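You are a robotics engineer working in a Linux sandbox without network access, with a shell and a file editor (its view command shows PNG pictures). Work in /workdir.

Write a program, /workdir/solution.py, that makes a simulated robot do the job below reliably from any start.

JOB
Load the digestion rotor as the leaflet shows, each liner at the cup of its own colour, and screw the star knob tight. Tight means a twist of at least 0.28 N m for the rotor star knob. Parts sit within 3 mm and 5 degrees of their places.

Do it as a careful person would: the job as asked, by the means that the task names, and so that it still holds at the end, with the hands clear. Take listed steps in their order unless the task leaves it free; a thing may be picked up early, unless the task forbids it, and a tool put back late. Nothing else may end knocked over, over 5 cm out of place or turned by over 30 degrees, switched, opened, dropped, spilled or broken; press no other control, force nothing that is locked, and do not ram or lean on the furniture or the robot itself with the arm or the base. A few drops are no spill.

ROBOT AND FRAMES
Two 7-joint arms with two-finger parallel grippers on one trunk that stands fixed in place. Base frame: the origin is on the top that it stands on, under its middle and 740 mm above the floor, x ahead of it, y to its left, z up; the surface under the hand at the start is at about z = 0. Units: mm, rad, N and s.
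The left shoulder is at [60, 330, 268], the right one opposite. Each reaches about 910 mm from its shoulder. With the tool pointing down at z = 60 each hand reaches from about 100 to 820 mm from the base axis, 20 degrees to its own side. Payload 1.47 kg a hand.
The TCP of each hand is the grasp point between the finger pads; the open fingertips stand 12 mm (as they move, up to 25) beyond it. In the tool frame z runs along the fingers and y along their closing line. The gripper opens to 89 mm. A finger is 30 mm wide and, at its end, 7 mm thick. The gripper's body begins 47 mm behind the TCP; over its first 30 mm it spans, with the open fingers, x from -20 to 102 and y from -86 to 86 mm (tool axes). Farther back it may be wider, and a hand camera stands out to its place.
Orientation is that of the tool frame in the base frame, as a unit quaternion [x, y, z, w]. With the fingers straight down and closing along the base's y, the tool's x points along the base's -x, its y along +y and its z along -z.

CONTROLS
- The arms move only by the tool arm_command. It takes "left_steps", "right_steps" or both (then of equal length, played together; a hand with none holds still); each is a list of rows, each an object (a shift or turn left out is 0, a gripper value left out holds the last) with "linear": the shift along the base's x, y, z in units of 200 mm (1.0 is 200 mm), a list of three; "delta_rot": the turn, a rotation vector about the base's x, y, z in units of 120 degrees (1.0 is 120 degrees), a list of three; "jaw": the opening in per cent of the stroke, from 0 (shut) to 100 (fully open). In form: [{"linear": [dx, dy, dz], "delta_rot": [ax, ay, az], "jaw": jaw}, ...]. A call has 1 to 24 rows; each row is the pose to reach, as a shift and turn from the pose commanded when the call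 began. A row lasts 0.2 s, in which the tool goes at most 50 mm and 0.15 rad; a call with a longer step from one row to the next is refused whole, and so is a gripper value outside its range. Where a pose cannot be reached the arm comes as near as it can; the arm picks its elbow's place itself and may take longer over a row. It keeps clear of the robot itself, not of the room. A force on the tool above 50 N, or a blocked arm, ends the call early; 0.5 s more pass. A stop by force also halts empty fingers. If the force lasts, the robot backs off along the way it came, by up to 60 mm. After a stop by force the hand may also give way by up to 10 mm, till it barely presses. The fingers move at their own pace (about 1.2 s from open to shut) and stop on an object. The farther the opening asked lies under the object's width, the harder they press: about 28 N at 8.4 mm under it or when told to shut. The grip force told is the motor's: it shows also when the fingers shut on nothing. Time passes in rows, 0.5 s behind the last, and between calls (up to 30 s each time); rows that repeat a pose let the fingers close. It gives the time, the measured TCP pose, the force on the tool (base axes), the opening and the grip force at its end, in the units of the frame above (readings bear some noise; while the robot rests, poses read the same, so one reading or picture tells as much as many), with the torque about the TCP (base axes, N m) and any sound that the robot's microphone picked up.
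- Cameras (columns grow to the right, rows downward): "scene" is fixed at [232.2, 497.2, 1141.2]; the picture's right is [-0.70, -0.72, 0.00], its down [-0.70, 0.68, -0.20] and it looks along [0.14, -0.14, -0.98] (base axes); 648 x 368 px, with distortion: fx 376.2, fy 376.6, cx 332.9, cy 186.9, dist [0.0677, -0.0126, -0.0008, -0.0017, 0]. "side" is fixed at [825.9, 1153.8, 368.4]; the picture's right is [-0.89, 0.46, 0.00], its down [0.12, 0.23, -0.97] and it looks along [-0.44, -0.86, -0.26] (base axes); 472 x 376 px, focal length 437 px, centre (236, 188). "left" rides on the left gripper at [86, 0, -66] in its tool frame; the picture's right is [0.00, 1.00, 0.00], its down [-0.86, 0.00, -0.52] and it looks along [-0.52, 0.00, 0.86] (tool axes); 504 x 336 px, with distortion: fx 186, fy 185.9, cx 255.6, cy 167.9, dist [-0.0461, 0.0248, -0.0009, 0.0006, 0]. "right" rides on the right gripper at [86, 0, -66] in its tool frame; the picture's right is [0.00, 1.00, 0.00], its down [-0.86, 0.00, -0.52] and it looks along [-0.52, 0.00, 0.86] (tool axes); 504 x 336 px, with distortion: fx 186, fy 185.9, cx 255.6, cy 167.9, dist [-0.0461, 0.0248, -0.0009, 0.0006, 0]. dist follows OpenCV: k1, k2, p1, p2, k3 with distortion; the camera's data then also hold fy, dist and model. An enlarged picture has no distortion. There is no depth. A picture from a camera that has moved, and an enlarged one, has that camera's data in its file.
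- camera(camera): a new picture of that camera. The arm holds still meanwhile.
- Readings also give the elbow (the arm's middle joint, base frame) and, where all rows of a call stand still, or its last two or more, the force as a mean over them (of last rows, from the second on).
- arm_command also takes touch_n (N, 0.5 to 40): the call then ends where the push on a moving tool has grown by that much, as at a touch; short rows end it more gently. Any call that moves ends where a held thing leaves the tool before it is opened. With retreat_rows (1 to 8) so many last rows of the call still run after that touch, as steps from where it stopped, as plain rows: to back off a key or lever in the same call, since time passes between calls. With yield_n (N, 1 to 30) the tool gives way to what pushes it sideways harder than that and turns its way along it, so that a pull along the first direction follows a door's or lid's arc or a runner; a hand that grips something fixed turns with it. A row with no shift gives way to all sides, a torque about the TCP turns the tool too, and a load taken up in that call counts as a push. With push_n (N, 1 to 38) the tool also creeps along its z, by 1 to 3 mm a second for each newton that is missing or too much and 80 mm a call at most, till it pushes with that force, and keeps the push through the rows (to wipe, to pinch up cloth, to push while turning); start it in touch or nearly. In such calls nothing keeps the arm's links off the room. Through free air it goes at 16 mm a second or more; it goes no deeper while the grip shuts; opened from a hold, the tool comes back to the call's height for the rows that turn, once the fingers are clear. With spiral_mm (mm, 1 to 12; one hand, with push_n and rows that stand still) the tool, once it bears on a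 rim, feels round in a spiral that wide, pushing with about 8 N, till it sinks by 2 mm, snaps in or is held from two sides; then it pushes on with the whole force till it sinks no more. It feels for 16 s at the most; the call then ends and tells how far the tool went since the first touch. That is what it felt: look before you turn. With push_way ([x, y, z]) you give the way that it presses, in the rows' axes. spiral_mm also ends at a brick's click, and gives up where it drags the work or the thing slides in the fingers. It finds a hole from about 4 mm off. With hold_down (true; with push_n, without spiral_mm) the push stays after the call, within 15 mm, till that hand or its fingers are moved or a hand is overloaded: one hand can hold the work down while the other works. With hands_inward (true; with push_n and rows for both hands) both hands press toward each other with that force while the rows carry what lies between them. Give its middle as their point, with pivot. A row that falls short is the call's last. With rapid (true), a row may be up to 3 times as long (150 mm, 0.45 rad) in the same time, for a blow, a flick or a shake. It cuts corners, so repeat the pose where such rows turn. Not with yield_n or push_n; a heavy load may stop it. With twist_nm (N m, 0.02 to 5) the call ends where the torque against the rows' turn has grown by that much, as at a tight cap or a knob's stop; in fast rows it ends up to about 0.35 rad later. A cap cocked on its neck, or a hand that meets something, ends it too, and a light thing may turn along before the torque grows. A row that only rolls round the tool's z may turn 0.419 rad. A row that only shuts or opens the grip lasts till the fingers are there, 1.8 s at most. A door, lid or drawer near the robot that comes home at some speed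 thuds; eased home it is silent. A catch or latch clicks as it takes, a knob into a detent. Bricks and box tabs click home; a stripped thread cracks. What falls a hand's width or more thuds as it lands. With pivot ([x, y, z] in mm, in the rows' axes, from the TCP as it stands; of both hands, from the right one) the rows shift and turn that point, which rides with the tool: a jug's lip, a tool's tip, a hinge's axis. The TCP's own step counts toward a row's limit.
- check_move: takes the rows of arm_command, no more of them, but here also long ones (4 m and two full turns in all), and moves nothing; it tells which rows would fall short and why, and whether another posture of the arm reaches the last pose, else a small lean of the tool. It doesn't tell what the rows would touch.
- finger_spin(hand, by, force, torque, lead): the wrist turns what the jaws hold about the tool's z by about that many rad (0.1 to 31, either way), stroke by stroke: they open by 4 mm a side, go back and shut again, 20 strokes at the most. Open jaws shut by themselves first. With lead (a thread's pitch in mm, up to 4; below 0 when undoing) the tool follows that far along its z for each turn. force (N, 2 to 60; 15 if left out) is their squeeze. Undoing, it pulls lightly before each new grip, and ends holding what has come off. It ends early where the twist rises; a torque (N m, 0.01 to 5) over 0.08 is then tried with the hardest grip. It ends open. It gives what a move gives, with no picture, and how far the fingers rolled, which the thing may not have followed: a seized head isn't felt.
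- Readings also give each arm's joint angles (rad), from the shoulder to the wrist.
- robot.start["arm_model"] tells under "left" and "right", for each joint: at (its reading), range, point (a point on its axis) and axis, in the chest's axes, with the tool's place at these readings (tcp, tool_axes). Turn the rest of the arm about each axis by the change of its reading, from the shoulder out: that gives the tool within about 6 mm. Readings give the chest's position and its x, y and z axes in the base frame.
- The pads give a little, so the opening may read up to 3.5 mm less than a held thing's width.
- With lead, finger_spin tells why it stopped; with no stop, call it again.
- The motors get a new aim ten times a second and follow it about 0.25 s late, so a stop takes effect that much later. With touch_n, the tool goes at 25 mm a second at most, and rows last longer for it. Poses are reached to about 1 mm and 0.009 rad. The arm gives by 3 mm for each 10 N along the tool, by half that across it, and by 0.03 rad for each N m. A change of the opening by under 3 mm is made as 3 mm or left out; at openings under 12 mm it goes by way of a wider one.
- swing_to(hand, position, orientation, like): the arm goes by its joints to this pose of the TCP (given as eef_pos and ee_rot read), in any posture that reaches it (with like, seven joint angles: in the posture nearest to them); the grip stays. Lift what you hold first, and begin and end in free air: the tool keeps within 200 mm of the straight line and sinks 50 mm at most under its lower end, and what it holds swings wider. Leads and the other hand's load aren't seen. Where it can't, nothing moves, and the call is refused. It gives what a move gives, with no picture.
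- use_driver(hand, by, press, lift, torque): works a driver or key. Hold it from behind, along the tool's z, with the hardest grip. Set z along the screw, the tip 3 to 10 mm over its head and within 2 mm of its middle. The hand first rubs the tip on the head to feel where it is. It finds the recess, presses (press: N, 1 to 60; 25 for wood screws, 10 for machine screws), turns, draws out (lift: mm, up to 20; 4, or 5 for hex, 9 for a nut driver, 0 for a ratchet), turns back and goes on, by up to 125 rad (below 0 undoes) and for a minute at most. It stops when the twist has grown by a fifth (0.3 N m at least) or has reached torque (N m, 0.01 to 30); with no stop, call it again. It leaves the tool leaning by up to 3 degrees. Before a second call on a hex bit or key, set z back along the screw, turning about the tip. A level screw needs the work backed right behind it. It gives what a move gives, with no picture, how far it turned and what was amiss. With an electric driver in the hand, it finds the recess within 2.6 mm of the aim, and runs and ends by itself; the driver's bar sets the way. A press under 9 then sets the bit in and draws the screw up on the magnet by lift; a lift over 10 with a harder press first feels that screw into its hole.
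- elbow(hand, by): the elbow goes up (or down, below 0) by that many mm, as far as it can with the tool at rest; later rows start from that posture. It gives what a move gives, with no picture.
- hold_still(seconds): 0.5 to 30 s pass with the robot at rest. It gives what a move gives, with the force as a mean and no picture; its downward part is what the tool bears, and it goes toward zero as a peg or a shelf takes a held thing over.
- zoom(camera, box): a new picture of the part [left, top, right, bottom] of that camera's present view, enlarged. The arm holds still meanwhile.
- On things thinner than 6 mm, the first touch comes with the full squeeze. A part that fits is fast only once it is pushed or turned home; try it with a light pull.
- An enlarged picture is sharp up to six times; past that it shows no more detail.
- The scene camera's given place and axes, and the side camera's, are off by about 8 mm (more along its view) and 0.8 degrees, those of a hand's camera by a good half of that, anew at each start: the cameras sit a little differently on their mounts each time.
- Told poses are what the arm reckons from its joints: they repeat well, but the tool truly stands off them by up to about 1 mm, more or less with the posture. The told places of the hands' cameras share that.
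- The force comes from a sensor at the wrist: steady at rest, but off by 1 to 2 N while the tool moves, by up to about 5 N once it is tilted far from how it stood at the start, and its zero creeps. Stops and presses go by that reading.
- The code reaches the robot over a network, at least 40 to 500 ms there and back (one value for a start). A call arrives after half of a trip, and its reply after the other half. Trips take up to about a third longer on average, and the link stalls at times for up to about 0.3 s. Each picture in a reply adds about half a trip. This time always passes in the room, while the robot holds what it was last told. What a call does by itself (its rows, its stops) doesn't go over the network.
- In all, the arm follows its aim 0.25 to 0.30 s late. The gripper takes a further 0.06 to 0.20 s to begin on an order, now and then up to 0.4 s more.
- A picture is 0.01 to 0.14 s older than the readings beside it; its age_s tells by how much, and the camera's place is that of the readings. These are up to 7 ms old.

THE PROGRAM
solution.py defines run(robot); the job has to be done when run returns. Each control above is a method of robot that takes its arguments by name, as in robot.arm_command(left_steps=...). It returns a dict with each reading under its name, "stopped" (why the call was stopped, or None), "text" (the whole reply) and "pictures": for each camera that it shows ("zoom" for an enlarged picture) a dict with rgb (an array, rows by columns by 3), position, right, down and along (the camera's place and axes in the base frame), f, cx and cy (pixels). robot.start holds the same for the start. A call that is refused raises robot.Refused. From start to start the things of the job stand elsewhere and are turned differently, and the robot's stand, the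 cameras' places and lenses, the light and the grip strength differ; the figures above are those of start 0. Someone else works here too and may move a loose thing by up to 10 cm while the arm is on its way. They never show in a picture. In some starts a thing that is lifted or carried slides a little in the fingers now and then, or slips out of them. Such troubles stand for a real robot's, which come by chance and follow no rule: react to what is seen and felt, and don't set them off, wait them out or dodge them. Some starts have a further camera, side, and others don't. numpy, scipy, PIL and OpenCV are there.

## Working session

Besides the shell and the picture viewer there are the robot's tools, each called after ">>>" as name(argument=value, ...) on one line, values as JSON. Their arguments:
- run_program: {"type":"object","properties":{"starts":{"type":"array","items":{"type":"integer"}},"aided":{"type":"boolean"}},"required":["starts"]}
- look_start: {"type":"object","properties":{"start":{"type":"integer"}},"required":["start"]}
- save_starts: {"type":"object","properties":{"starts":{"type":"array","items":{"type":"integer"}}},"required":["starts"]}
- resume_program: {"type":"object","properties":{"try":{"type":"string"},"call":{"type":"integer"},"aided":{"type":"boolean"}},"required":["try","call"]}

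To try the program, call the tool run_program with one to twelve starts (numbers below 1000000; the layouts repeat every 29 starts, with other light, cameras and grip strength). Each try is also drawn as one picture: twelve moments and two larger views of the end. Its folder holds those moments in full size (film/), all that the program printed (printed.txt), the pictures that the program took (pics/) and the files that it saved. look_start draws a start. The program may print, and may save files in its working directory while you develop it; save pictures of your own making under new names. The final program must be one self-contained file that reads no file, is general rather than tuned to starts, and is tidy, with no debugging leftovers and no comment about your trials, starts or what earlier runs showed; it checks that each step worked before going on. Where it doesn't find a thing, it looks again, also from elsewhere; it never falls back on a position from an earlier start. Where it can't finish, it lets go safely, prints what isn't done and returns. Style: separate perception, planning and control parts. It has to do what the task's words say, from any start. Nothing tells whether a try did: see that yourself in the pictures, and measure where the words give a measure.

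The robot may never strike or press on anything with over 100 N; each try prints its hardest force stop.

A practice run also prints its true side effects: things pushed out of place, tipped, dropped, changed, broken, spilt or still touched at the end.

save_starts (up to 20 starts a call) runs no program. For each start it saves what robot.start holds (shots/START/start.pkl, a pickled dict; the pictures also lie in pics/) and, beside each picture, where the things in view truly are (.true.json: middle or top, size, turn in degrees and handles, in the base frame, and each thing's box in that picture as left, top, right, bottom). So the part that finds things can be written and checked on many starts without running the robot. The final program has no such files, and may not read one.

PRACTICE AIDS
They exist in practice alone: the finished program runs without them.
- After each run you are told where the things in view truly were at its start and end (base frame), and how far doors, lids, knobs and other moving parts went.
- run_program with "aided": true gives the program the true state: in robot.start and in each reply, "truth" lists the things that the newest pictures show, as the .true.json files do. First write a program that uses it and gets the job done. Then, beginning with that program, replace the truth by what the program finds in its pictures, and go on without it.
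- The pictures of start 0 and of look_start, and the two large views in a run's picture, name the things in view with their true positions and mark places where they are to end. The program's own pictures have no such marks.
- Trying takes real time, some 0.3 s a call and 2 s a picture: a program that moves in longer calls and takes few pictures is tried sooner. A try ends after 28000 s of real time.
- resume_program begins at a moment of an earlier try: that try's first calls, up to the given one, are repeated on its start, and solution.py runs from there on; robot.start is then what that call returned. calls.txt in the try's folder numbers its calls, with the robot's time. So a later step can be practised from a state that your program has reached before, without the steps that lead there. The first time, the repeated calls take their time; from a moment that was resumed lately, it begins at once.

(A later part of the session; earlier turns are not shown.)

```bash
cd /workdir; cat src/a_head.py src/e_planning.py
```

```text
"""Load the digestion rotor: sleeves, liners, lids, clamping cross, then the star knob.

The file has five parts: the things and their sizes, perception, planning, control, and the job.
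Lengths are in mm, angles in rad, forces in N; places are in the robot's base frame.
"""
import itertools
from collections import Counter
from contextlib import contextmanager, suppress
from copy import copy
from dataclasses import dataclass, replace
from functools import lru_cache

import cv2
import numpy as np
from scipy.optimize import linear_sum_assignment, minimize
from scipy.spatial.transform import Rotation

# ======================================================================================
# The things and their sizes
# ======================================================================================

UP = np.array([0.0, 0.0, 1.0])
HUES = {"red": 2.0, "yellow": 46.0, "green": 140.0, "blue": 220.0}

PLATE_RADIUS, PLATE_TOP = 90.3, 12.0
CUP_CIRCLE, CUP_OUTER, CUP_INNER, CUP_TOP = 56.15, 26.6, 22.2, 35.9
POST_RADIUS, POST_TOP = 14.0, 121.5
SPINDLE_RADIUS, SPINDLE_TIP, SPINDLE_TOP = 5.0, 4.1, 167.2
THREAD_LENGTH, THREAD_PITCH = 8.8, 1.5
LEAFLET_WIDTH, LEAFLET_LENGTH, LEAFLET_LEAN = 420.0, 300.0, np.radians(30)
WALL_BEHIND_LEAFLET = 200.0


def turn(angle):
    """The rotation matrix of a turn about the vertical."""
    c, s = np.cos(angle), np.sin(angle)
    return np.array([[c, -s, 0.0], [s, c, 0.0], [0.0, 0.0, 1.0]])


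def spin(vector):
    """The rotation matrix of a rotation vector."""
    return Rotation.from_rotvec(vector).as_matrix()


def unit(vector):
    return vector / np.linalg.norm(vector, axis=-1, keepdims=True)


def turn_between(a, b):
    """The smallest rotation that takes one unit vector to another."""
    axis = np.cross(a, b)
    if np.linalg.norm(axis) < 1e-9:
        axis = np.cross(a, np.roll(a, 1) + 0.1) * 1e-9
    return spin(unit(axis) * np.arctan2(np.linalg.norm(axis), np.dot(a, b)))


def heading(vector):
    return np.arctan2(vector[..., 1], vector[..., 0])


def toward(angle):
    """Level unit vectors with these headings."""
    return np.stack([np.cos(angle), np.sin(angle), np.zeros_like(angle)], axis=-1)


def wrap(angle, period=2 * np.pi):
    return (angle + period / 2) % period - period / 2


def level_distance(a, b):
    return np.linalg.norm((np.asarray(a) - b)[..., :2], axis=-1)


@dataclass(frozen=True, eq=False)
class Pose:
    """A place and an orientation. A thing's own origin is the middle of its underside."""
    p: np.ndarray
    R: np.ndarray

    @staticmethod
    def standing(x, y, z=0.0, yaw=0.0):
        return Pose(np.array([x, y, z], float), turn(yaw))

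    def __matmul__(self, other):
        return Pose(self.p + self.R @ other.p, self.R @ other.R)

    def inverse(self):
        return Pose(-self.R.T @ self.p, self.R.T)

    def place(self, points):
        return np.asarray(points) @ self.R.T + self.p

    def shifted(self, shift):
        return Pose(self.p + shift, self.R)

    def raised(self, height):
        return self.shifted(height * UP)

    def is_near(self, other, distance, angle):
        return np.linalg.norm(self.p - other.p) < distance and np.trace(self.R.T @ other.R) > 1 + 2 * np.cos(angle)

    @property
    def yaw(self):
        return heading(self.R[:, 0])

    @property
    def tilt(self):
        return np.arccos(np.clip(self.R[2, 2], -1, 1))


@dataclass(frozen=True, eq=False)
class Kind:
    """What all things of one kind share."""
    name: str
    solids: tuple        # upright cylinders: x, y, radius, bottom, top
    period: float = 0.0  # the turn after which it looks the same; 0 for a round thing

    @property
    def height(self):
        return max(solid[4] for solid in self.solids)

    @property
    def long(self):
        """Whether it is a tube, which topples more easily than it rights itself."""
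        return self.height > 2 * self.radius

    @property
    def radius(self):
        return max(np.hypot(solid[0], solid[1]) + solid[2] for solid in self.solids)


def fourfold(distance, radius, bottom, top):
    return tuple((x, y, radius, bottom, top) for x, y, _ in distance * toward(np.arange(4) * np.pi / 2))


SLEEVE = Kind("sleeve", ((0, 0, 20.0, 0, 84.0),))
LINER = Kind("liner", ((0, 0, 16.0, 0, 104.0),))
LID = Kind("lid", ((0, 0, 12.5, 0, 8.0), (0, 0, 18.0, 8.0, 13.0), (0, 0, 9.0, 13.0, 28.0)))
CROSS = Kind("cross", ((0, 0, 24.0, 0, 30.0),) + fourfold(CUP_CIRCLE, 19.0, 0, 10.0) + fourfold(31.0, 11.0, 0, 10.0),
             period=np.pi / 2)
KNOB = Kind("knob", ((0, 0, 10.0, 0, 7.0), (0, 0, 22.0, 7.0, 21.0)), period=2 * np.pi / 5)
ROTOR = Kind("rotor", ((0, 0, PLATE_RADIUS, 0, PLATE_TOP), (0, 0, POST_RADIUS, 0, POST_TOP),
                       (0, 0, SPINDLE_RADIUS, 0, SPINDLE_TOP)) + fourfold(CUP_CIRCLE, CUP_OUTER, 0, CUP_TOP),
             period=np.pi / 2)
KIT = {SLEEVE: 4, LINER: 4, LID: 4, CROSS: 1, KNOB: 1}


@dataclass(eq=False)
class Thing:
    kind: Kind
    pose: Pose
    colour: str = None
    score: float = 0.0

    @property
    def top(self):
        return self.pose.place(self.kind.height * UP)

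    @property
    def middle(self):
        return self.pose.place(self.kind.height / 2 * UP)

    @property
    def lowest(self):
        """The height of its lowest point."""
        return min(self.pose.place([x, y, z])[2] - radius * np.sin(self.pose.tilt)
                   for x, y, radius, *ends in self.kind.solids for z in ends)

    @property
    def upright(self):
        return self.pose.tilt < 0.06

    @property
    def stands(self):
        """Whether it stands upright on the table."""
        return self.upright and abs(self.pose.p[2]) < 3.0

    @property
    def toppled(self):
        return self.pose.tilt > 0.6

    @property
    def ball(self):
        """The middle and radius of a ball round the thing."""
        bottom = min(solid[3] for solid in self.kind.solids)
        half = (self.kind.height - bottom) / 2
        return self.pose.place((bottom + half) * UP), np.hypot(half, self.kind.radius)

    def shifted(self, shift):
        return replace(self, pose=self.pose.shifted(shift))

    def turned(self, rotation):
        """The thing turned about its middle."""
        middle = self.middle
        return replace(self, pose=Pose(middle + rotation @ (self.pose.p - middle), rotation @ self.pose.R))

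    def facing(self, direction):
        """A sleeve is the same at both ends: this takes the end toward a direction as its top."""
        return self.turned(spin(np.pi * self.pose.R[:, 1])) if self.kind is SLEEVE and self.pose.R[:, 2] @ direction < 0 else self


def arc(radius, z, count, centre=(0.0, 0.0), middle=0.0, span=2 * np.pi):
    """Points and tangents along a level arc."""
    angles = middle + ((np.arange(count) + 0.5) / count - 0.5) * span
    return radius * toward(angles) + [centre[0], centre[1], z], toward(angles + np.pi / 2)


def thing_skin(thing, scale=1.0):
    """Points on a thing's solids, or on a larger copy of it."""
    points = np.vstack([arc(radius, z, 12, (x, y))[0] for x, y, radius, bottom, top in thing.kind.solids
                        for z in np.linspace(bottom, top, int((top - bottom) / 25) + 2)])
    return thing.middle + scale * (thing.pose.place(points) - thing.middle)


def distance_to(thing, points):
    """The distance of points from a thing; below 0 inside it."""
    local = (points - thing.pose.p) @ thing.pose.R
    distance = np.full(points.shape[:-1], np.inf)
    for x, y, radius, bottom, top in thing.kind.solids:
        aside = np.hypot(local[..., 0] - x, local[..., 1] - y) - radius
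        above = np.maximum(bottom - local[..., 2], local[..., 2] - top)
        outside = np.hypot(np.maximum(aside, 0), np.maximum(above, 0))
        distance = np.minimum(distance, outside + np.minimum(np.maximum(aside, above), 0))
    return distance


def carried(frame, things):
    """Things with poses in some frame, now in the frame that this one is given in."""
    return [replace(thing, pose=frame @ thing.pose) for thing in things]



# ======================================================================================
# Planning
# ======================================================================================

DOWN = np.diag([1.0, -1.0, -1.0])   # the tool with its fingers straight down and its camera toward +x
FULL_GAP = 88.8
OVER_PARTS = 122.0                  # a height that clears every part standing on the table
OVER_ROTOR = SPINDLE_TOP + 15
MOST_ROLL = 2.4                     # of the wrist, either way from having the camera outward
PICK_SPARE, RELEASE_SPARE = 14.0, 9.0   # by how much the fingers open wider than a part
KNOB_STEP = KNOB.period / 2             # grips this far apart each have one pad on a lobe and one across two
LEANS = (0, 10, -10, 20, -20, 30, -30, 40)  # degrees
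ANY_TURN, QUARTER_TURNS = np.arange(36) * np.pi / 18, np.arange(4) * np.pi / 2
MOST_LEAN = np.radians(77)


@dataclass(frozen=True)
class Grip:
    """Where a kind of part is gripped: from above when it stands, across its body when it has fallen."""
    width: float
    depths: tuple     # of the fingertips under the part's top: a deep, secure one, then any that needs less room
    girth: float      # the width of its body
    stations: tuple   # heights in the part at which its body may be gripped, the best first


GRIPS = {SLEEVE: Grip(40.0, (44.0, 18.0), 40.0, (42, 56, 28, 70, 14, 80, 4)),
         LINER: Grip(32.0, (42.0, 17.0), 32.0, (66, 82, 52, 96, 36, 20, 6)),
         LID: Grip(18.0, (13.0,), 36.0, (10.5,)),
         CROSS: Grip(48.0, (18.0,), 48.0, (23,)),
         KNOB: Grip(42.0, (17.0,), 42.0, (12,))}


# ---- The shapes of the robot and the room ---------------------------------------------

def tool_turn(yaw, lean=0.0):
    """The tool with its camera toward `yaw` and its fingertips leaning away from the camera."""
    return turn(yaw) @ DOWN @ spin([0.0, -lean, 0.0])


def fingertip(gap):
    """How far the fingertips stand beyond the TCP."""
    return np.sqrt(59 ** 2 - (gap / 2 - 7.5) ** 2) - 34


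def box_skin(step, *ranges):
    """Points on the faces of a box."""
    axes = [np.linspace(low, high, max(int(np.ceil((high - low) / step)), 1) + 1) for low, high in ranges]
    points = np.array(list(itertools.product(*axes)))
    return points[np.any(np.isclose(points[..., None], np.array(ranges)), axis=(1, 2))]


@lru_cache
def hand_skin(gap):
    """Points on the hand and its camera, in the tool frame."""
    tip, inner = fingertip(gap), gap / 2
    link_y, link_z = 52 + 0.39 * gap, -39 - 0.31 * gap
    finger = np.vstack([box_skin(11, (-16, 16), (inner, inner + 7), (tip - 9, tip)),
                        box_skin(11, (-16, 16), (inner, inner + 14), (tip - 40, tip - 9)),
                        *(box_skin(16, (-16, 16), (y - 8, y), (z - 20, z))
                          for y, z in np.linspace((inner + 17, tip - 42), (link_y, link_z), 4))])
    return np.vstack([finger, finger * [1, -1, 1],
                      box_skin(14, (-27, 27), (-51, 51), (-70, -47)), box_skin(19, (-37, 37), (-51, 51), (-155, -70)),
                      box_skin(12, (-55, -37), (-17, 17), (-120, -84)), box_skin(14, (75, 108), (-14, 14), (-100, -64)),
                      box_skin(14, (50, 75), (-14, 14), (-125, -90))])


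def fingers(tool, gap):
    """The fingers as a thing that hides others from the hand's camera."""
    tip = fingertip(gap)
    pads = [(x, side * (gap / 2 + 6), 7.0, tip - 40, tip + 1) for x in (-11, 0, 11) for side in (-1, 1)]
    links = [(x, side * (gap / 2 + y), 14.0, -70, tip - z) for x in (-6, 6) for side in (-1, 1) for y, z in ((13, 30), (30, 50))]
    return Thing(Kind("fingers", tuple(pads + links)), tool)


def rod(start, end, radius):
    axis = np.asarray(end, float) - start
    length = np.linalg.norm(axis)
    return Thing(Kind("rod", ((0, 0, radius, -0.6 * radius, length + 0.6 * radius),)),
                 Pose(np.asarray(start, float), turn_between(UP, axis / length)))


MAST = [Thing(Kind("mast", ((0, 0, 47.0, 0, 87.0),) + tuple((x, y, 18.0, 85.0, 106.0) for x in range(-105, 57, 20)
                                                            for y in (-12, 12))), Pose.standing(0, 0)),
        rod((-5, 0, 105), (-190, 0, 815), 19.0)]


@dataclass
class Room:
    """What is in an arm's way: things, the leaflet (known to within `doubt`) and the wall behind it."""
    things: list
    leaflet: Pose
    doubt: float = 0.0

    def without(self, *things):
        return replace(self, things=[thing for thing in self.things if thing not in things])

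    def cleared(self, spot, *kinds):
        """The room without the things of these kinds that stand at a spot."""
        return self.without(*(thing for thing in self.things if thing.kind in kinds and level_distance(thing.pose.p, spot) < 10))

    def behind_leaflet(self, points):
        """The distance of points from the leaflet and the wall."""
        across, back, up = np.moveaxis((points - self.leaflet.p) @ self.leaflet.R, -1, 0)
        stand = np.maximum(np.maximum(np.abs(across) - LEAFLET_WIDTH / 2, up - LEAFLET_LENGTH * np.cos(LEAFLET_LEAN)),
                           up * np.sin(LEAFLET_LEAN) - back * np.cos(LEAFLET_LEAN))
        return np.minimum(stand, WALL_BEHIND_LEAFLET - back) - self.doubt

    def distance(self, points, horizon=120.0):
        """The distance of points from the nearest obstacle, exact up to `horizon`."""
        distance = self.behind_leaflet(points)
        for thing in self.things:
            centre, radius = thing.ball
            near = ((points - centre) ** 2).sum(-1) < (radius + horizon) ** 2
            distance[near] = np.minimum(distance[near], distance_to(thing, points[near]))
        return distance

    def in_front(self, points, eye):
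        """Whether points can be seen from `eye` past the leaflet."""
        return self.behind_leaflet(np.linspace(points, eye, 16)).min(0) > -self.doubt

    def could_stand(self, spots):
        """Whether a part's middle could be over these spots of the table."""
        return self.distance(spots * [1, 1, 0] + 6 * UP, 30.0) > 8


class Linkage:
    """An arm in the posture that keeps its elbow up, in the upright plane through its wrist."""
    FOREARM_KINK = 0.222
    WRIST_SPAN = 144.0, 636.0   # least and greatest distance from the shoulder
    COLUMN_RADIUS = 67.0        # the robot keeps its hand out of this
    KEEP_OUT = 62.0             # and its two arms this far apart

    def __init__(self, model, chest):
        joints, tool = chest.place(model["point"]), chest.place(model["tcp"])
        self.shoulder = joints[1]
        self.upper, self.fore = np.linalg.norm(joints[3] - joints[1]), np.linalg.norm(joints[5] - joints[3])
        self.back = (tool - joints[5]) @ chest.R @ model["tool_axes"][2]
        self.aside = np.sqrt(np.sum((tool - joints[5]) ** 2) - self.back ** 2)
        self.sense = np.sign(model["axis"][0][2])

    def posture(self, p, R):
        """For tool poses: the arm's bends (shoulder, elbow, wrist, behind the tool), and its slack in mm."""
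        along = R[..., 2]
        hub = p - self.back * along
        forearm = toward(heading(hub - self.shoulder))
        for _ in range(3):
            outward = unit(forearm - along * (forearm * along).sum(-1, keepdims=True))
            wrist = hub - self.aside * outward
            ray = wrist - self.shoulder
            span, radius, level = np.linalg.norm(ray, axis=-1), level_distance(ray, 0), toward(heading(ray))
            cosine = (self.upper ** 2 + span ** 2 - self.fore ** 2) / (2 * self.upper * span)
            rise = (np.arctan2(ray[..., 2], radius) + np.arccos(np.clip(cosine, -1, 1)))[..., None]
            elbow = self.shoulder + self.upper * (level * np.cos(rise) + UP * np.sin(rise))
            drop = np.arcsin(unit(wrist - elbow)[..., 2:]) - self.FOREARM_KINK
            forearm = level * np.cos(drop) + UP * np.sin(drop)
        bend = -(along * (UP * np.cos(drop) - level * np.sin(drop))).sum(-1)
        roll = np.arccos(np.clip((R[..., 0] * outward).sum(-1), -1, 1))
        slack = np.min([span - self.WRIST_SPAN[0], self.WRIST_SPAN[1] - span,
                        level_distance(hub, self.shoulder) - self.aside - 45,
                        200 * (bend - 0.25), 200 * (MOST_ROLL - roll), 200 * (2.9 - np.abs(heading(ray)))], axis=0)
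        return np.stack([np.broadcast_to(self.shoulder, p.shape), elbow, wrist, hub], axis=-2), slack

    def roll(self, tool):
        return wrap(heading(tool.R[:, 0]) - heading(tool.p - self.shoulder))

    def shape(self, tool, elbow=None, spare=KEEP_OUT):
        """The whole arm as things, thicker by `spare`."""
        shoulder, planned, wrist, hub = self.posture(tool.p, tool.R)[0]
        elbow = planned if elbow is None else elbow
        links = [(shoulder * [1, 1, 0] + 28 * UP, shoulder, 52.0), (shoulder, elbow, 65.0), (elbow, wrist, 65.0),
                 (wrist, hub, 55.0), (hub, tool.p, 55.0), (*tool.place([[0, -60, -60], [0, 60, -60]]), 45.0),
                 (*tool.place([[0, 0, -95], [85, 0, -85]]), 38.0)]
        return [rod(start, end, radius + spare) for start, end, radius in links]

    def margins(self, room, tools, skin):
        """For each tool pose, how far the arm and `skin` keep from the room and (but for the fingertips) the table; and its slack."""
        p, R = np.array([tool.p for tool in tools]), np.array([tool.R for tool in tools])
        bends, slack = self.posture(p, R)
        links = np.concatenate([bends, (p - 155 * R[..., 2])[:, None]], axis=1)
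        links = np.linspace(links[:, :-1], links[:, 1:], 8, axis=2)
        arm = (np.minimum(room.distance(links), links[..., 2]) - np.array([60, 58, 48, 45])[:, None]).min((1, 2))
        points = skin @ R.transpose(0, 2, 1) + p[:, None]
        column = np.hypot(level_distance(points, self.shoulder), np.maximum(points[..., 2] - self.shoulder[2], 0))
        hand = np.minimum(room.distance(points, 45.0), column - self.COLUMN_RADIUS).min(1)
        return np.min([arm, hand, points[:, skin[:, 2] < -25, 2].min(1)], axis=0), slack


# ---- Where to grip, and where to look from --------------------------------------------

def grip_pose(kind, yaw, lean, depth):
    """The tool in a part's own frame, gripping it. A leaning pad takes the part near its lower corner."""
    R = tool_turn(yaw, lean)
    contact = np.array([18 * lean, 0.0, fingertip(GRIPS[kind].width)])
    corner_drop = (16 - 18 * abs(lean)) * np.sin(abs(lean))
    return Pose((kind.height - depth + corner_drop) * UP - R @ contact, R)


def best_descents(arm, room, tools, gap, rise, penalties=0.0):
    """Tool poses that the hand can come straight down to from `rise` above: (worth, pose), best first."""
    slack = np.min([arm.posture(np.array([tool.p + height * UP for tool in tools]), np.array([tool.R for tool in tools]))[1]
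                    for height in np.linspace(0, rise, 4)], axis=0)
    ranked = []
    for tool, spare, penalty in zip(tools, slack, np.broadcast_to(penalties, len(tools))):
        if spare > 0:
            heights = np.linspace(0, rise, int(rise / 35) + 2)
            margin = arm.margins(room, [tool.raised(height) for height in heights], hand_skin(gap))[0].min()
            if margin > 1:
                worth = min(margin, 14) - 2 * max(5 - margin, 0) + 0.1 * min(spare, 30) - 1.5 * abs(arm.roll(tool)) - penalty
                ranked.append((worth, tool))
    return sorted(ranked, key=lambda item: -item[0])


def pick_poses(arm, room, part, lean, depth, rise=OVER_PARTS):
    grip = GRIPS[part.kind]
    yaws = KNOB_STEP * (np.arange(10) + 0.5) if part.kind is KNOB else np.arange(24) * np.pi / 12
    upright = Pose.standing(*part.pose.p, yaw=part.pose.yaw)
    tools = [upright @ grip_pose(part.kind, yaw, lean, depth) for yaw in yaws]
    return best_descents(arm, room.without(part), tools, grip.width + PICK_SPARE, rise)


def put_poses(arm, room, hold, gap, place, turns, rise, view=None):
    """Tool poses that set a held part (at `hold` in the tool frame) at `place`, the camera toward `view` if given."""
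    tools = [place @ Pose.standing(0, 0, yaw=yaw) @ hold.inverse() for yaw in turns]
    askew = 0.0 if view is None else np.abs(wrap(np.array([tool.yaw for tool in tools]) - view))
    return best_descents(arm, room, tools, gap, rise, 6 * np.maximum(askew - 1.3, 0))


def held_by(tool, part):
    """A part in the frame of a tool that grips it."""
    return carried(tool.inverse(), [part])[0].facing(-UP)


def rests_of(held, gap):
    """Ways to leave a held part on the table at the origin, the most upright first: (the part's tilt, tool pose)."""
    for tilt in np.radians((0, 90) if held.kind.long else range(0, 121, 12)):
        for side in (1, -1):
            part = Thing(held.kind, Pose(np.zeros(3), spin([0.0, side * tilt, 0.0]) @ turn(np.pi / 2 - heading(held.pose.R[1]))))
            tool = part.pose @ held.pose.inverse()
            skin = hand_skin(gap)
            lowest = min(part.lowest, (tool.place(skin)[:, 2] - np.where(skin[:, 2] < -25, 6.0, 1.0)).min())
            if -tool.R[2, 2] > np.cos(MOST_LEAN) and part.lowest - lowest < (0.1 if held.kind.long else 8.0):
                yield tilt, tool.raised(-lowest)
                break


def within_reach(arm, rest, spots):
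    """Whether the arm can set a part down in this way at some of the spots."""
    turns = np.array([turn(yaw) for yaw in ANY_TURN[::2]])
    p = np.array(spots)[:, None] + turns @ rest.p
    R = np.broadcast_to(turns @ rest.R, p.shape + (3,))
    return (np.minimum(arm.posture(p, R)[1], arm.posture(p + OVER_PARTS * UP, R)[1]) > 5).sum() > 6


def body_grips(part):
    """Tool poses that grip a fallen part across its body with the closing line level, each with a penalty."""
    grip, axis = GRIPS[part.kind], part.pose.R[:, 2]
    yaws = heading(axis) + np.array([0, np.pi]) if np.sin(part.pose.tilt) > 0.1 else np.arange(12) * np.pi / 6
    for yaw, lean, station, bite in itertools.product(yaws, np.radians(range(-60, 46, 15)), grip.stations, (13.5, 7.5)):
        contact, R = part.pose.place(station * UP), tool_turn(yaw, lean)
        drop = min(bite, contact[2] - 2.5)   # of the pads' lowest corner under the contact
        aside = (16 - 0.75 * drop) * np.clip(lean / 0.8, -1, 1)
        behind = (drop - (16 - abs(aside)) * np.sin(abs(lean))) / np.cos(lean)
        tool = Pose(contact - R @ [aside, 0.0, fingertip(grip.girth) - behind], R)
        yield tool, 4 * lean ** 2 + grip.stations.index(station) + 3 * (bite < 10)


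def righting_poses(arm, room, part, spare, spots):
    """Grips on a fallen part as (worth, pose), best first. The more upright it can be left at the spots, the better."""
    girth, ranked = GRIPS[part.kind].girth, []
    tools, penalties = zip(*body_grips(part))
    for worth, tool in best_descents(arm, room.without(part), tools, girth + spare, OVER_PARTS, penalties):
        if distance_to(part, tool.place(hand_skin(girth + 6))).min() > 1.5:
            rests = (rest for rest in rests_of(held_by(tool, part), girth + RELEASE_SPARE) if within_reach(arm, rest[1], spots))
            ranked += [(worth - 25 * tilt - 6 * (1 + rest.R[2, 2]), tool) for tilt, rest in itertools.islice(rests, 1)]
    return sorted(ranked, key=lambda item: -item[0])


def free_turns(arm, room, tool):
    """How far the hand on the knob can turn back and on, as whole numbers of steps (back first)."""
    limits = []
    for way in (1, -1):
        tools = [Pose(tool.p, turn(way * half * KNOB_STEP / 2) @ tool.R) for half in range(1, 17)]
        margin, slack = arm.margins(room, tools, hand_skin(GRIPS[KNOB].width + PICK_SPARE))
        limits.append(way * (int(np.argmin(np.append((margin > 6) & (slack > 0), False))) // 2))
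    return limits


# ---- Ways through the air -------------------------------------------------------------

def polar(arm, tool):
    """A tool pose as heading, radius, height, roll and tilt (two numbers) about the arm's column."""
    angle, roll = heading(tool.p - arm.shoulder), arm.roll(tool)
    tilt = Rotation.from_matrix(turn(-angle - roll) @ tool.R @ DOWN).as_rotvec()
    return np.array([angle, level_distance(tool.p, arm.shoulder), tool.p[2], roll, *tilt])


def from_polar(arm, x):
    return Pose(arm.shoulder * [1, 1, 0] + x[1] * toward(x[0]) + x[2] * UP, turn(x[0] + x[3]) @ spin(x[4:]) @ DOWN)


def polar_leg(arm, start, end):
    """Tool poses a row apart from one polar pose to another."""
    change = end - start
    length = np.linalg.norm([change[0] * max(start[1], end[1]), change[1], change[2]])
    angle = abs(change[0] + change[3]) + np.linalg.norm(change[4:])
    count = int(np.ceil(max(length / 40, angle / 0.135)))
    return [from_polar(arm, start + change * step / count) for step in range(1, count + 1)]


def detours(a, b):
    """Lists of stops that lead from one polar pose to another, the plainest first."""
    def by_way_of(radii, lift, slant=0.0):
        stops = [a + slant * (b - a), b + slant * (a - b)]
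        for stop, radius in zip(stops, radii):
            stop[1:3] = radius, max(a[2], b[2]) + lift
        return [a, *stops, b]

    yield [a, b]
    for lift, bulge, slant in sorted(itertools.product((0, 40, 90, 160), (0, 70, -70, 150, -150), (0.0, 0.25)),
                                     key=lambda detour: detour[0] + abs(detour[1]) + 100 * detour[2]):
        yield by_way_of((a[1] + bulge, b[1] + bulge), lift, slant)
    for lift, radius in itertools.product((0, 70, 150), (min(a[1], b[1]), 350, 230)):
        yield by_way_of((radius, radius), lift)


def plan_way(arm, room, start, goal, skin, roll=None):
    """Legs of tool poses from start to goal that keep clear of the room, or None."""
    a, b = polar(arm, start), polar(arm, goal)
    if roll is not None:
        a[3] = roll + wrap(a[3] - roll)
    margins, slacks = arm.margins(room, [start, goal], skin)
    best, best_cost = None, np.inf
    for stops in detours(a, b):
        legs = [leg for leg in (polar_leg(arm, *pair) for pair in zip(stops, stops[1:])) if leg]
        tools = [tool for leg in legs for tool in leg]
        if not tools:
            return []
        if arm.posture(np.array([tool.p for tool in tools]), np.array([tool.R for tool in tools]))[1].min() < min(*slacks, 0) - 5:
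            continue
        margin = arm.margins(room, tools, skin)[0]
        gone = np.array([[np.linalg.norm(tool.p - end.p) for end in (start, goal)] for tool in tools])
        wanted = np.minimum((margins - 2 + 0.15 * gone).min(1), 22.0)
        cost = np.maximum(wanted - margin, 0).max()
        if cost < best_cost and margin.min() > min(*margins, 10.0) - 3:
            best, best_cost = legs, cost
        if best_cost == 0:
            break
    return best


def parking_poses(arm, room, work):
    """Poses for an idle arm that it can swing to from the last spot of the work, the farthest from them all first."""
    angles = np.radians(np.arange(-160, 161, 10))
    home = np.abs(angles - heading(work[-1] - arm.shoulder)).argmin()
    found = []
    for radius, height in ((190, 550), (260, 470), (260, 550), (330, 470), (330, 550), (450, 420), (450, 500)):
        tools = [from_polar(arm, np.array([angle, radius, height, 0, 0, 0, 0])) for angle in angles]
        margin, slack = arm.margins(room, tools, hand_skin(FULL_GAP))
        free = (margin > 20) & (slack > 0)
        for i, tool in enumerate(tools):
            if free[min(i, home):max(i, home) + 1].all():
                bends = np.vstack([arm.posture(tool.p, tool.R)[0][1:], tool.place([100, 0, 0])])
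                distances = level_distance(bends[:, None], work).min(1)
                found.append((distances.min() + 0.2 * distances.mean() + 0.2 * height, tool))
    return [tool for _, tool in sorted(found, key=lambda item: -item[0])]


def viewing_pose(arm, room, spot, height, roll, skin):
    """A free pose with this roll, as nearly at `height` over the spot as may be; or None."""
    angle, radius = heading(spot - arm.shoulder), level_distance(spot, arm.shoulder)
    changes = sorted(itertools.product((0, 40, -40, 90, -90, -160, -240), (0, 50, 100)), key=lambda c: abs(c[0]) + c[1])
    for outward, upward in changes:
        tool = from_polar(arm, np.array([angle, radius + outward, height + upward, roll, 0, 0, 0]))
        margin, slack = arm.margins(room, [tool], skin)
        if margin[0] > 20 and slack[0] > 0:
            return tool
    return None
```

```bash
cd /workdir; cat src/g_control.py
```

```text
# ======================================================================================
# Control
# ======================================================================================

class Trouble(Exception):
    """A step went otherwise than planned; after a new look it may be tried again."""


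def straight(start, goal, step=40.0):
    """Tool poses a row apart along a straight line."""
    shift, rotation = goal.p - start.p, Rotation.from_matrix(goal.R @ start.R.T).as_rotvec()
    count = int(np.ceil(max(np.linalg.norm(shift) / step, np.linalg.norm(rotation) / 0.12, 1)))
    return [Pose(start.p + shift * i / count, spin(rotation * i / count) @ start.R) for i in range(1, count + 1)]


class Hand:
    """One arm with its gripper and camera."""
    ROWS_IN_A_CALL = 22

    def __init__(self, robot, side):
        self.robot, self.side, self.reading = robot, side, robot.start
        chest = Pose(np.array(self.reading["chest position"]), np.array(self.reading["chest axes"]).T)
        self.arm = Linkage(self.reading["arm_model"][side], chest)
        self.mount = np.zeros(6)
        self.lens = Picture(self.reading["pictures"][side], self.mount)
        self.camera_in_tool = self.tool.inverse() @ self.lens.told
        self.calibrated = False
        self.held = None   # the part in the fingers, with its pose in the tool frame
        self.width = 0.0   # of what the fingers last closed on

    # ---- Readings

    def read(self, name):
        return np.asarray(self.reading[f"{self.side}_{name}"], float)

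    @property
    def tool(self):
        return Pose(self.read("eef_pos"), Rotation.from_quat(self.read("ee_rot")).as_matrix())

    @property
    def gap(self):
        return float(self.read("finger_gap"))

    @property
    def load(self):
        """The held part, in the base frame."""
        return replace(self.held, pose=self.tool @ self.held.pose)

    def shape(self, spare=Linkage.KEEP_OUT):
        return self.arm.shape(self.tool, self.read("elbow"), spare)

    def skin(self):
        """Points on the hand and on what it holds, which may slide down a little, in the tool frame."""
        skin = hand_skin(round(self.gap))
        return skin if self.held is None else np.vstack([skin, thing_skin(self.held), thing_skin(self.held) + [0, 0, 15]])

    @property
    def grips(self):
        """Whether the fingers press on something as wide as what they were to close on."""
        return -5.0 < self.gap - self.width < 3.0 and self.read("finger_force") > 5

    # ---- Pictures

    def picture(self):
        return Picture(self.robot.camera(camera=self.side)["pictures"][self.side], self.mount)

    def close_up(self, points):
        """An enlarged picture that holds these points."""
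        view = copy(self.lens)
        view.told = self.tool @ self.camera_in_tool
        pixels = np.clip(view.project(points), 0, view.size)
        size = view.size * np.clip(((np.ptp(pixels, axis=0) + 8) / view.size).max(), 1 / 6, 1)
        corner = np.clip((pixels.min(0) + pixels.max(0) - size) / 2, 0, view.size - size)
        box = [int(round(edge)) for edge in (*corner, *(corner + size))]
        return Picture(self.robot.zoom(camera=self.side, box=box)["pictures"]["zoom"], self.mount)

    # ---- Moves

    def rows(self, tools):
        now = self.tool
        return [{"linear": ((tool.p - now.p) / 200).tolist(),
                 "delta_rot": (Rotation.from_matrix(tool.R @ now.R.T).as_rotvec() / np.radians(120)).tolist()}
                for tool in tools]

    def call(self, method, **arguments):
        """One order to the robot; returns why it was stopped, or None."""
        try:
            self.reading = getattr(self.robot, method)(**arguments)
        except self.robot.Refused as refusal:
            raise Trouble(f"the robot refused a move: {refusal}")
        return self.reading["stopped"]

    def play(self, tools, **options):
        """Goes through tool poses, a row each; returns why it was stopped, or None."""
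        calls = -(-len(tools) // self.ROWS_IN_A_CALL)
        for indices in np.array_split(np.arange(len(tools)), calls):
            stopped = self.call("arm_command", **{f"{self.side}_steps": self.rows([tools[i] for i in indices])}, **options)
            if stopped:
                return stopped
            if not self.tool.is_near(tools[indices[-1]], 9.0, 0.1):
                log("short", self.reading["text"][:400])
                raise Trouble("the hand fell short of its goal")
        return None

    def check_way(self, goal):
        """Makes sure that the arm can go straight to a pose."""
        reply = self.robot.check_move(**{f"{self.side}_steps": self.rows(straight(self.tool, goal, 25.0))})
        if "fall short" in reply["text"]:
            log("check", reply["text"][:400])
            raise Trouble("the arm can't reach the pose")

    def follow(self, legs):
        """Goes along legs of tool poses, coming to rest at each corner."""
        tools = [tool for leg in legs for tool in leg + leg[-1:]]
        if not tools:
            return
        stopped = self.play(tools + tools[-1:])
        if stopped:
            raise Trouble(f"a move was stopped: {stopped}")
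        if not self.tool.is_near(tools[-1], 4.0, 0.055):
            raise Trouble("the hand fell short of its goal")

    def move(self, goal, step=40.0):
        self.follow([straight(self.tool, goal, step)])

    def travel(self, goal, room):
        """Goes to a pose by a way that keeps clear of the room, and puts the elbow up."""
        roll = -self.arm.sense * self.read("joint angles")[6]
        legs = plan_way(self.arm, room, self.tool, goal, self.skin(), roll)
        if legs is None:
            raise Trouble("there is no free way")
        self.follow(legs)
        tool = self.tool
        if np.linalg.norm(self.arm.posture(tool.p, tool.R)[0][1] - self.read("elbow")) > 70:
            self.call("elbow", hand=self.side, by=200)

    def feel_down(self, goal, edges=(), touch=4.0):
        """Goes straight down to a pose, slowly past the given tool heights; returns whether it touched."""
        heights, z = [], self.tool.p[2]
        while z > goal.p[2]:
            room_below = min([z - edge - 3.0 for edge in edges if z > edge - 2.5], default=20.0)
            z = max(z - np.clip(room_below, 1.2, 20.0), goal.p[2])
            heights.append(z)
        return bool(heights) and self.play([goal.raised(z - goal.p[2]) for z in heights], touch_n=touch) is not None

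    def twist(self, angle, step=0.25, pitch=0.0, axis=None, **options):
        """Turns the hand about an upright axis, following a thread's pitch; returns why it was stopped, or None."""
        arm = np.zeros(3) if axis is None else self.tool.p - axis
        rows = [{"linear": ((turn(turned) @ arm - arm + turned * pitch / (2 * np.pi) * UP) / 200).tolist(),
                 "delta_rot": [0.0, 0.0, turned / np.radians(120)]}
                for turned in np.linspace(0, angle, int(np.ceil(abs(angle) / step)) + 1)[1:].tolist()]
        return self.call("arm_command", **{f"{self.side}_steps": rows}, **options) if rows else None

    def set_gap(self, gap):
        self.call("arm_command", **{f"{self.side}_steps": [{"jaw": float(np.clip(100 * gap / FULL_GAP, 0, 100))}]})

    def close_on(self, width):
        self.width = width
        self.set_gap(width - 10)
        log("gripped", self.gap, self.read("finger_force"), self.read("contact_force"))
        if not self.grips:
            raise Trouble("the fingers did not close on the part")

    def release(self):
        self.set_gap(self.width + RELEASE_SPARE)
        self.held = None


class Wrench:
    """A hand round the knob, which turns it clockwise in strokes between two limits (in knob steps from `tool`)."""

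    def __init__(self, hand, tool, back, on):
        self.hand = hand
        self.tool = Pose(tool.p, turn(back * KNOB_STEP) @ tool.R)   # where the first stroke begins
        self.stroke = (back - on) * KNOB_STEP
        self.used = 0.0    # of the present stroke
        self.sunk = 0.0    # mm of thread since the start
        self.zero = None   # the torque read with open fingers

    @property
    def twist(self):
        return self.hand.read("moment")[2] - self.zero

    def take_hold(self, needed):
        """Grips the knob with that much of the stroke still to come, going back for it if need be."""
        hand = self.hand
        if self.zero is not None and self.stroke - self.used >= needed:
            return
        hand.set_gap(GRIPS[KNOB].width + PICK_SPARE)
        back = KNOB_STEP * np.floor(self.used / KNOB_STEP + 0.1)
        if hand.twist(back, step=0.4):
            raise Trouble("the hand was stopped on its way back")
        self.used -= back
        hand.move(Pose(self.tool.p - self.sunk * UP, turn(hand.tool.yaw) @ DOWN))
        self.zero = hand.read("moment")[2]
        hand.close_on(GRIPS[KNOB].width)

    def turn_on(self, angle, **options):
        start = self.hand.tool.yaw
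        stopped = self.hand.twist(-angle, pitch=THREAD_PITCH, **options)
        turned = (start - self.hand.tool.yaw + 0.3) % (2 * np.pi) - 0.3
        self.used += turned
        self.sunk += turned * THREAD_PITCH / (2 * np.pi)
        if angle > 0.02: log("  turned", angle, turned, self.sunk, self.hand.tool.p - self.tool.p + self.sunk * UP, self.hand.gap, self.hand.read("contact_force"), self.hand.read("moment"), self.twist)
        return stopped

    def run(self, slowly):
        """Turns the knob on while it goes lightly; returns whether it met resistance."""
        self.take_hold(0.3)
        step = 0.11 if slowly else 0.25
        return self.turn_on(min(self.stroke - self.used, 22 * step), step=step, twist_nm=0.1) is not None

    def tighten(self, wanted):
        """Turns on in small steps until the twist is what is wanted; returns the greatest twist.

        A single reading chatters while the pads are loaded, so the twist is the mean of the last few.
        """
        self.take_hold(0.9)
        readings, best = [], 0.0
        while best < wanted and len(readings) < (55 if best > 0.15 else 30):
            self.turn_on(0.016)
            readings.append(self.twist)
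            best = max(best, sum(readings[-7:]) / 7)
        log("  tight", best, len(readings), np.array(readings[-14:]))
        return best
```

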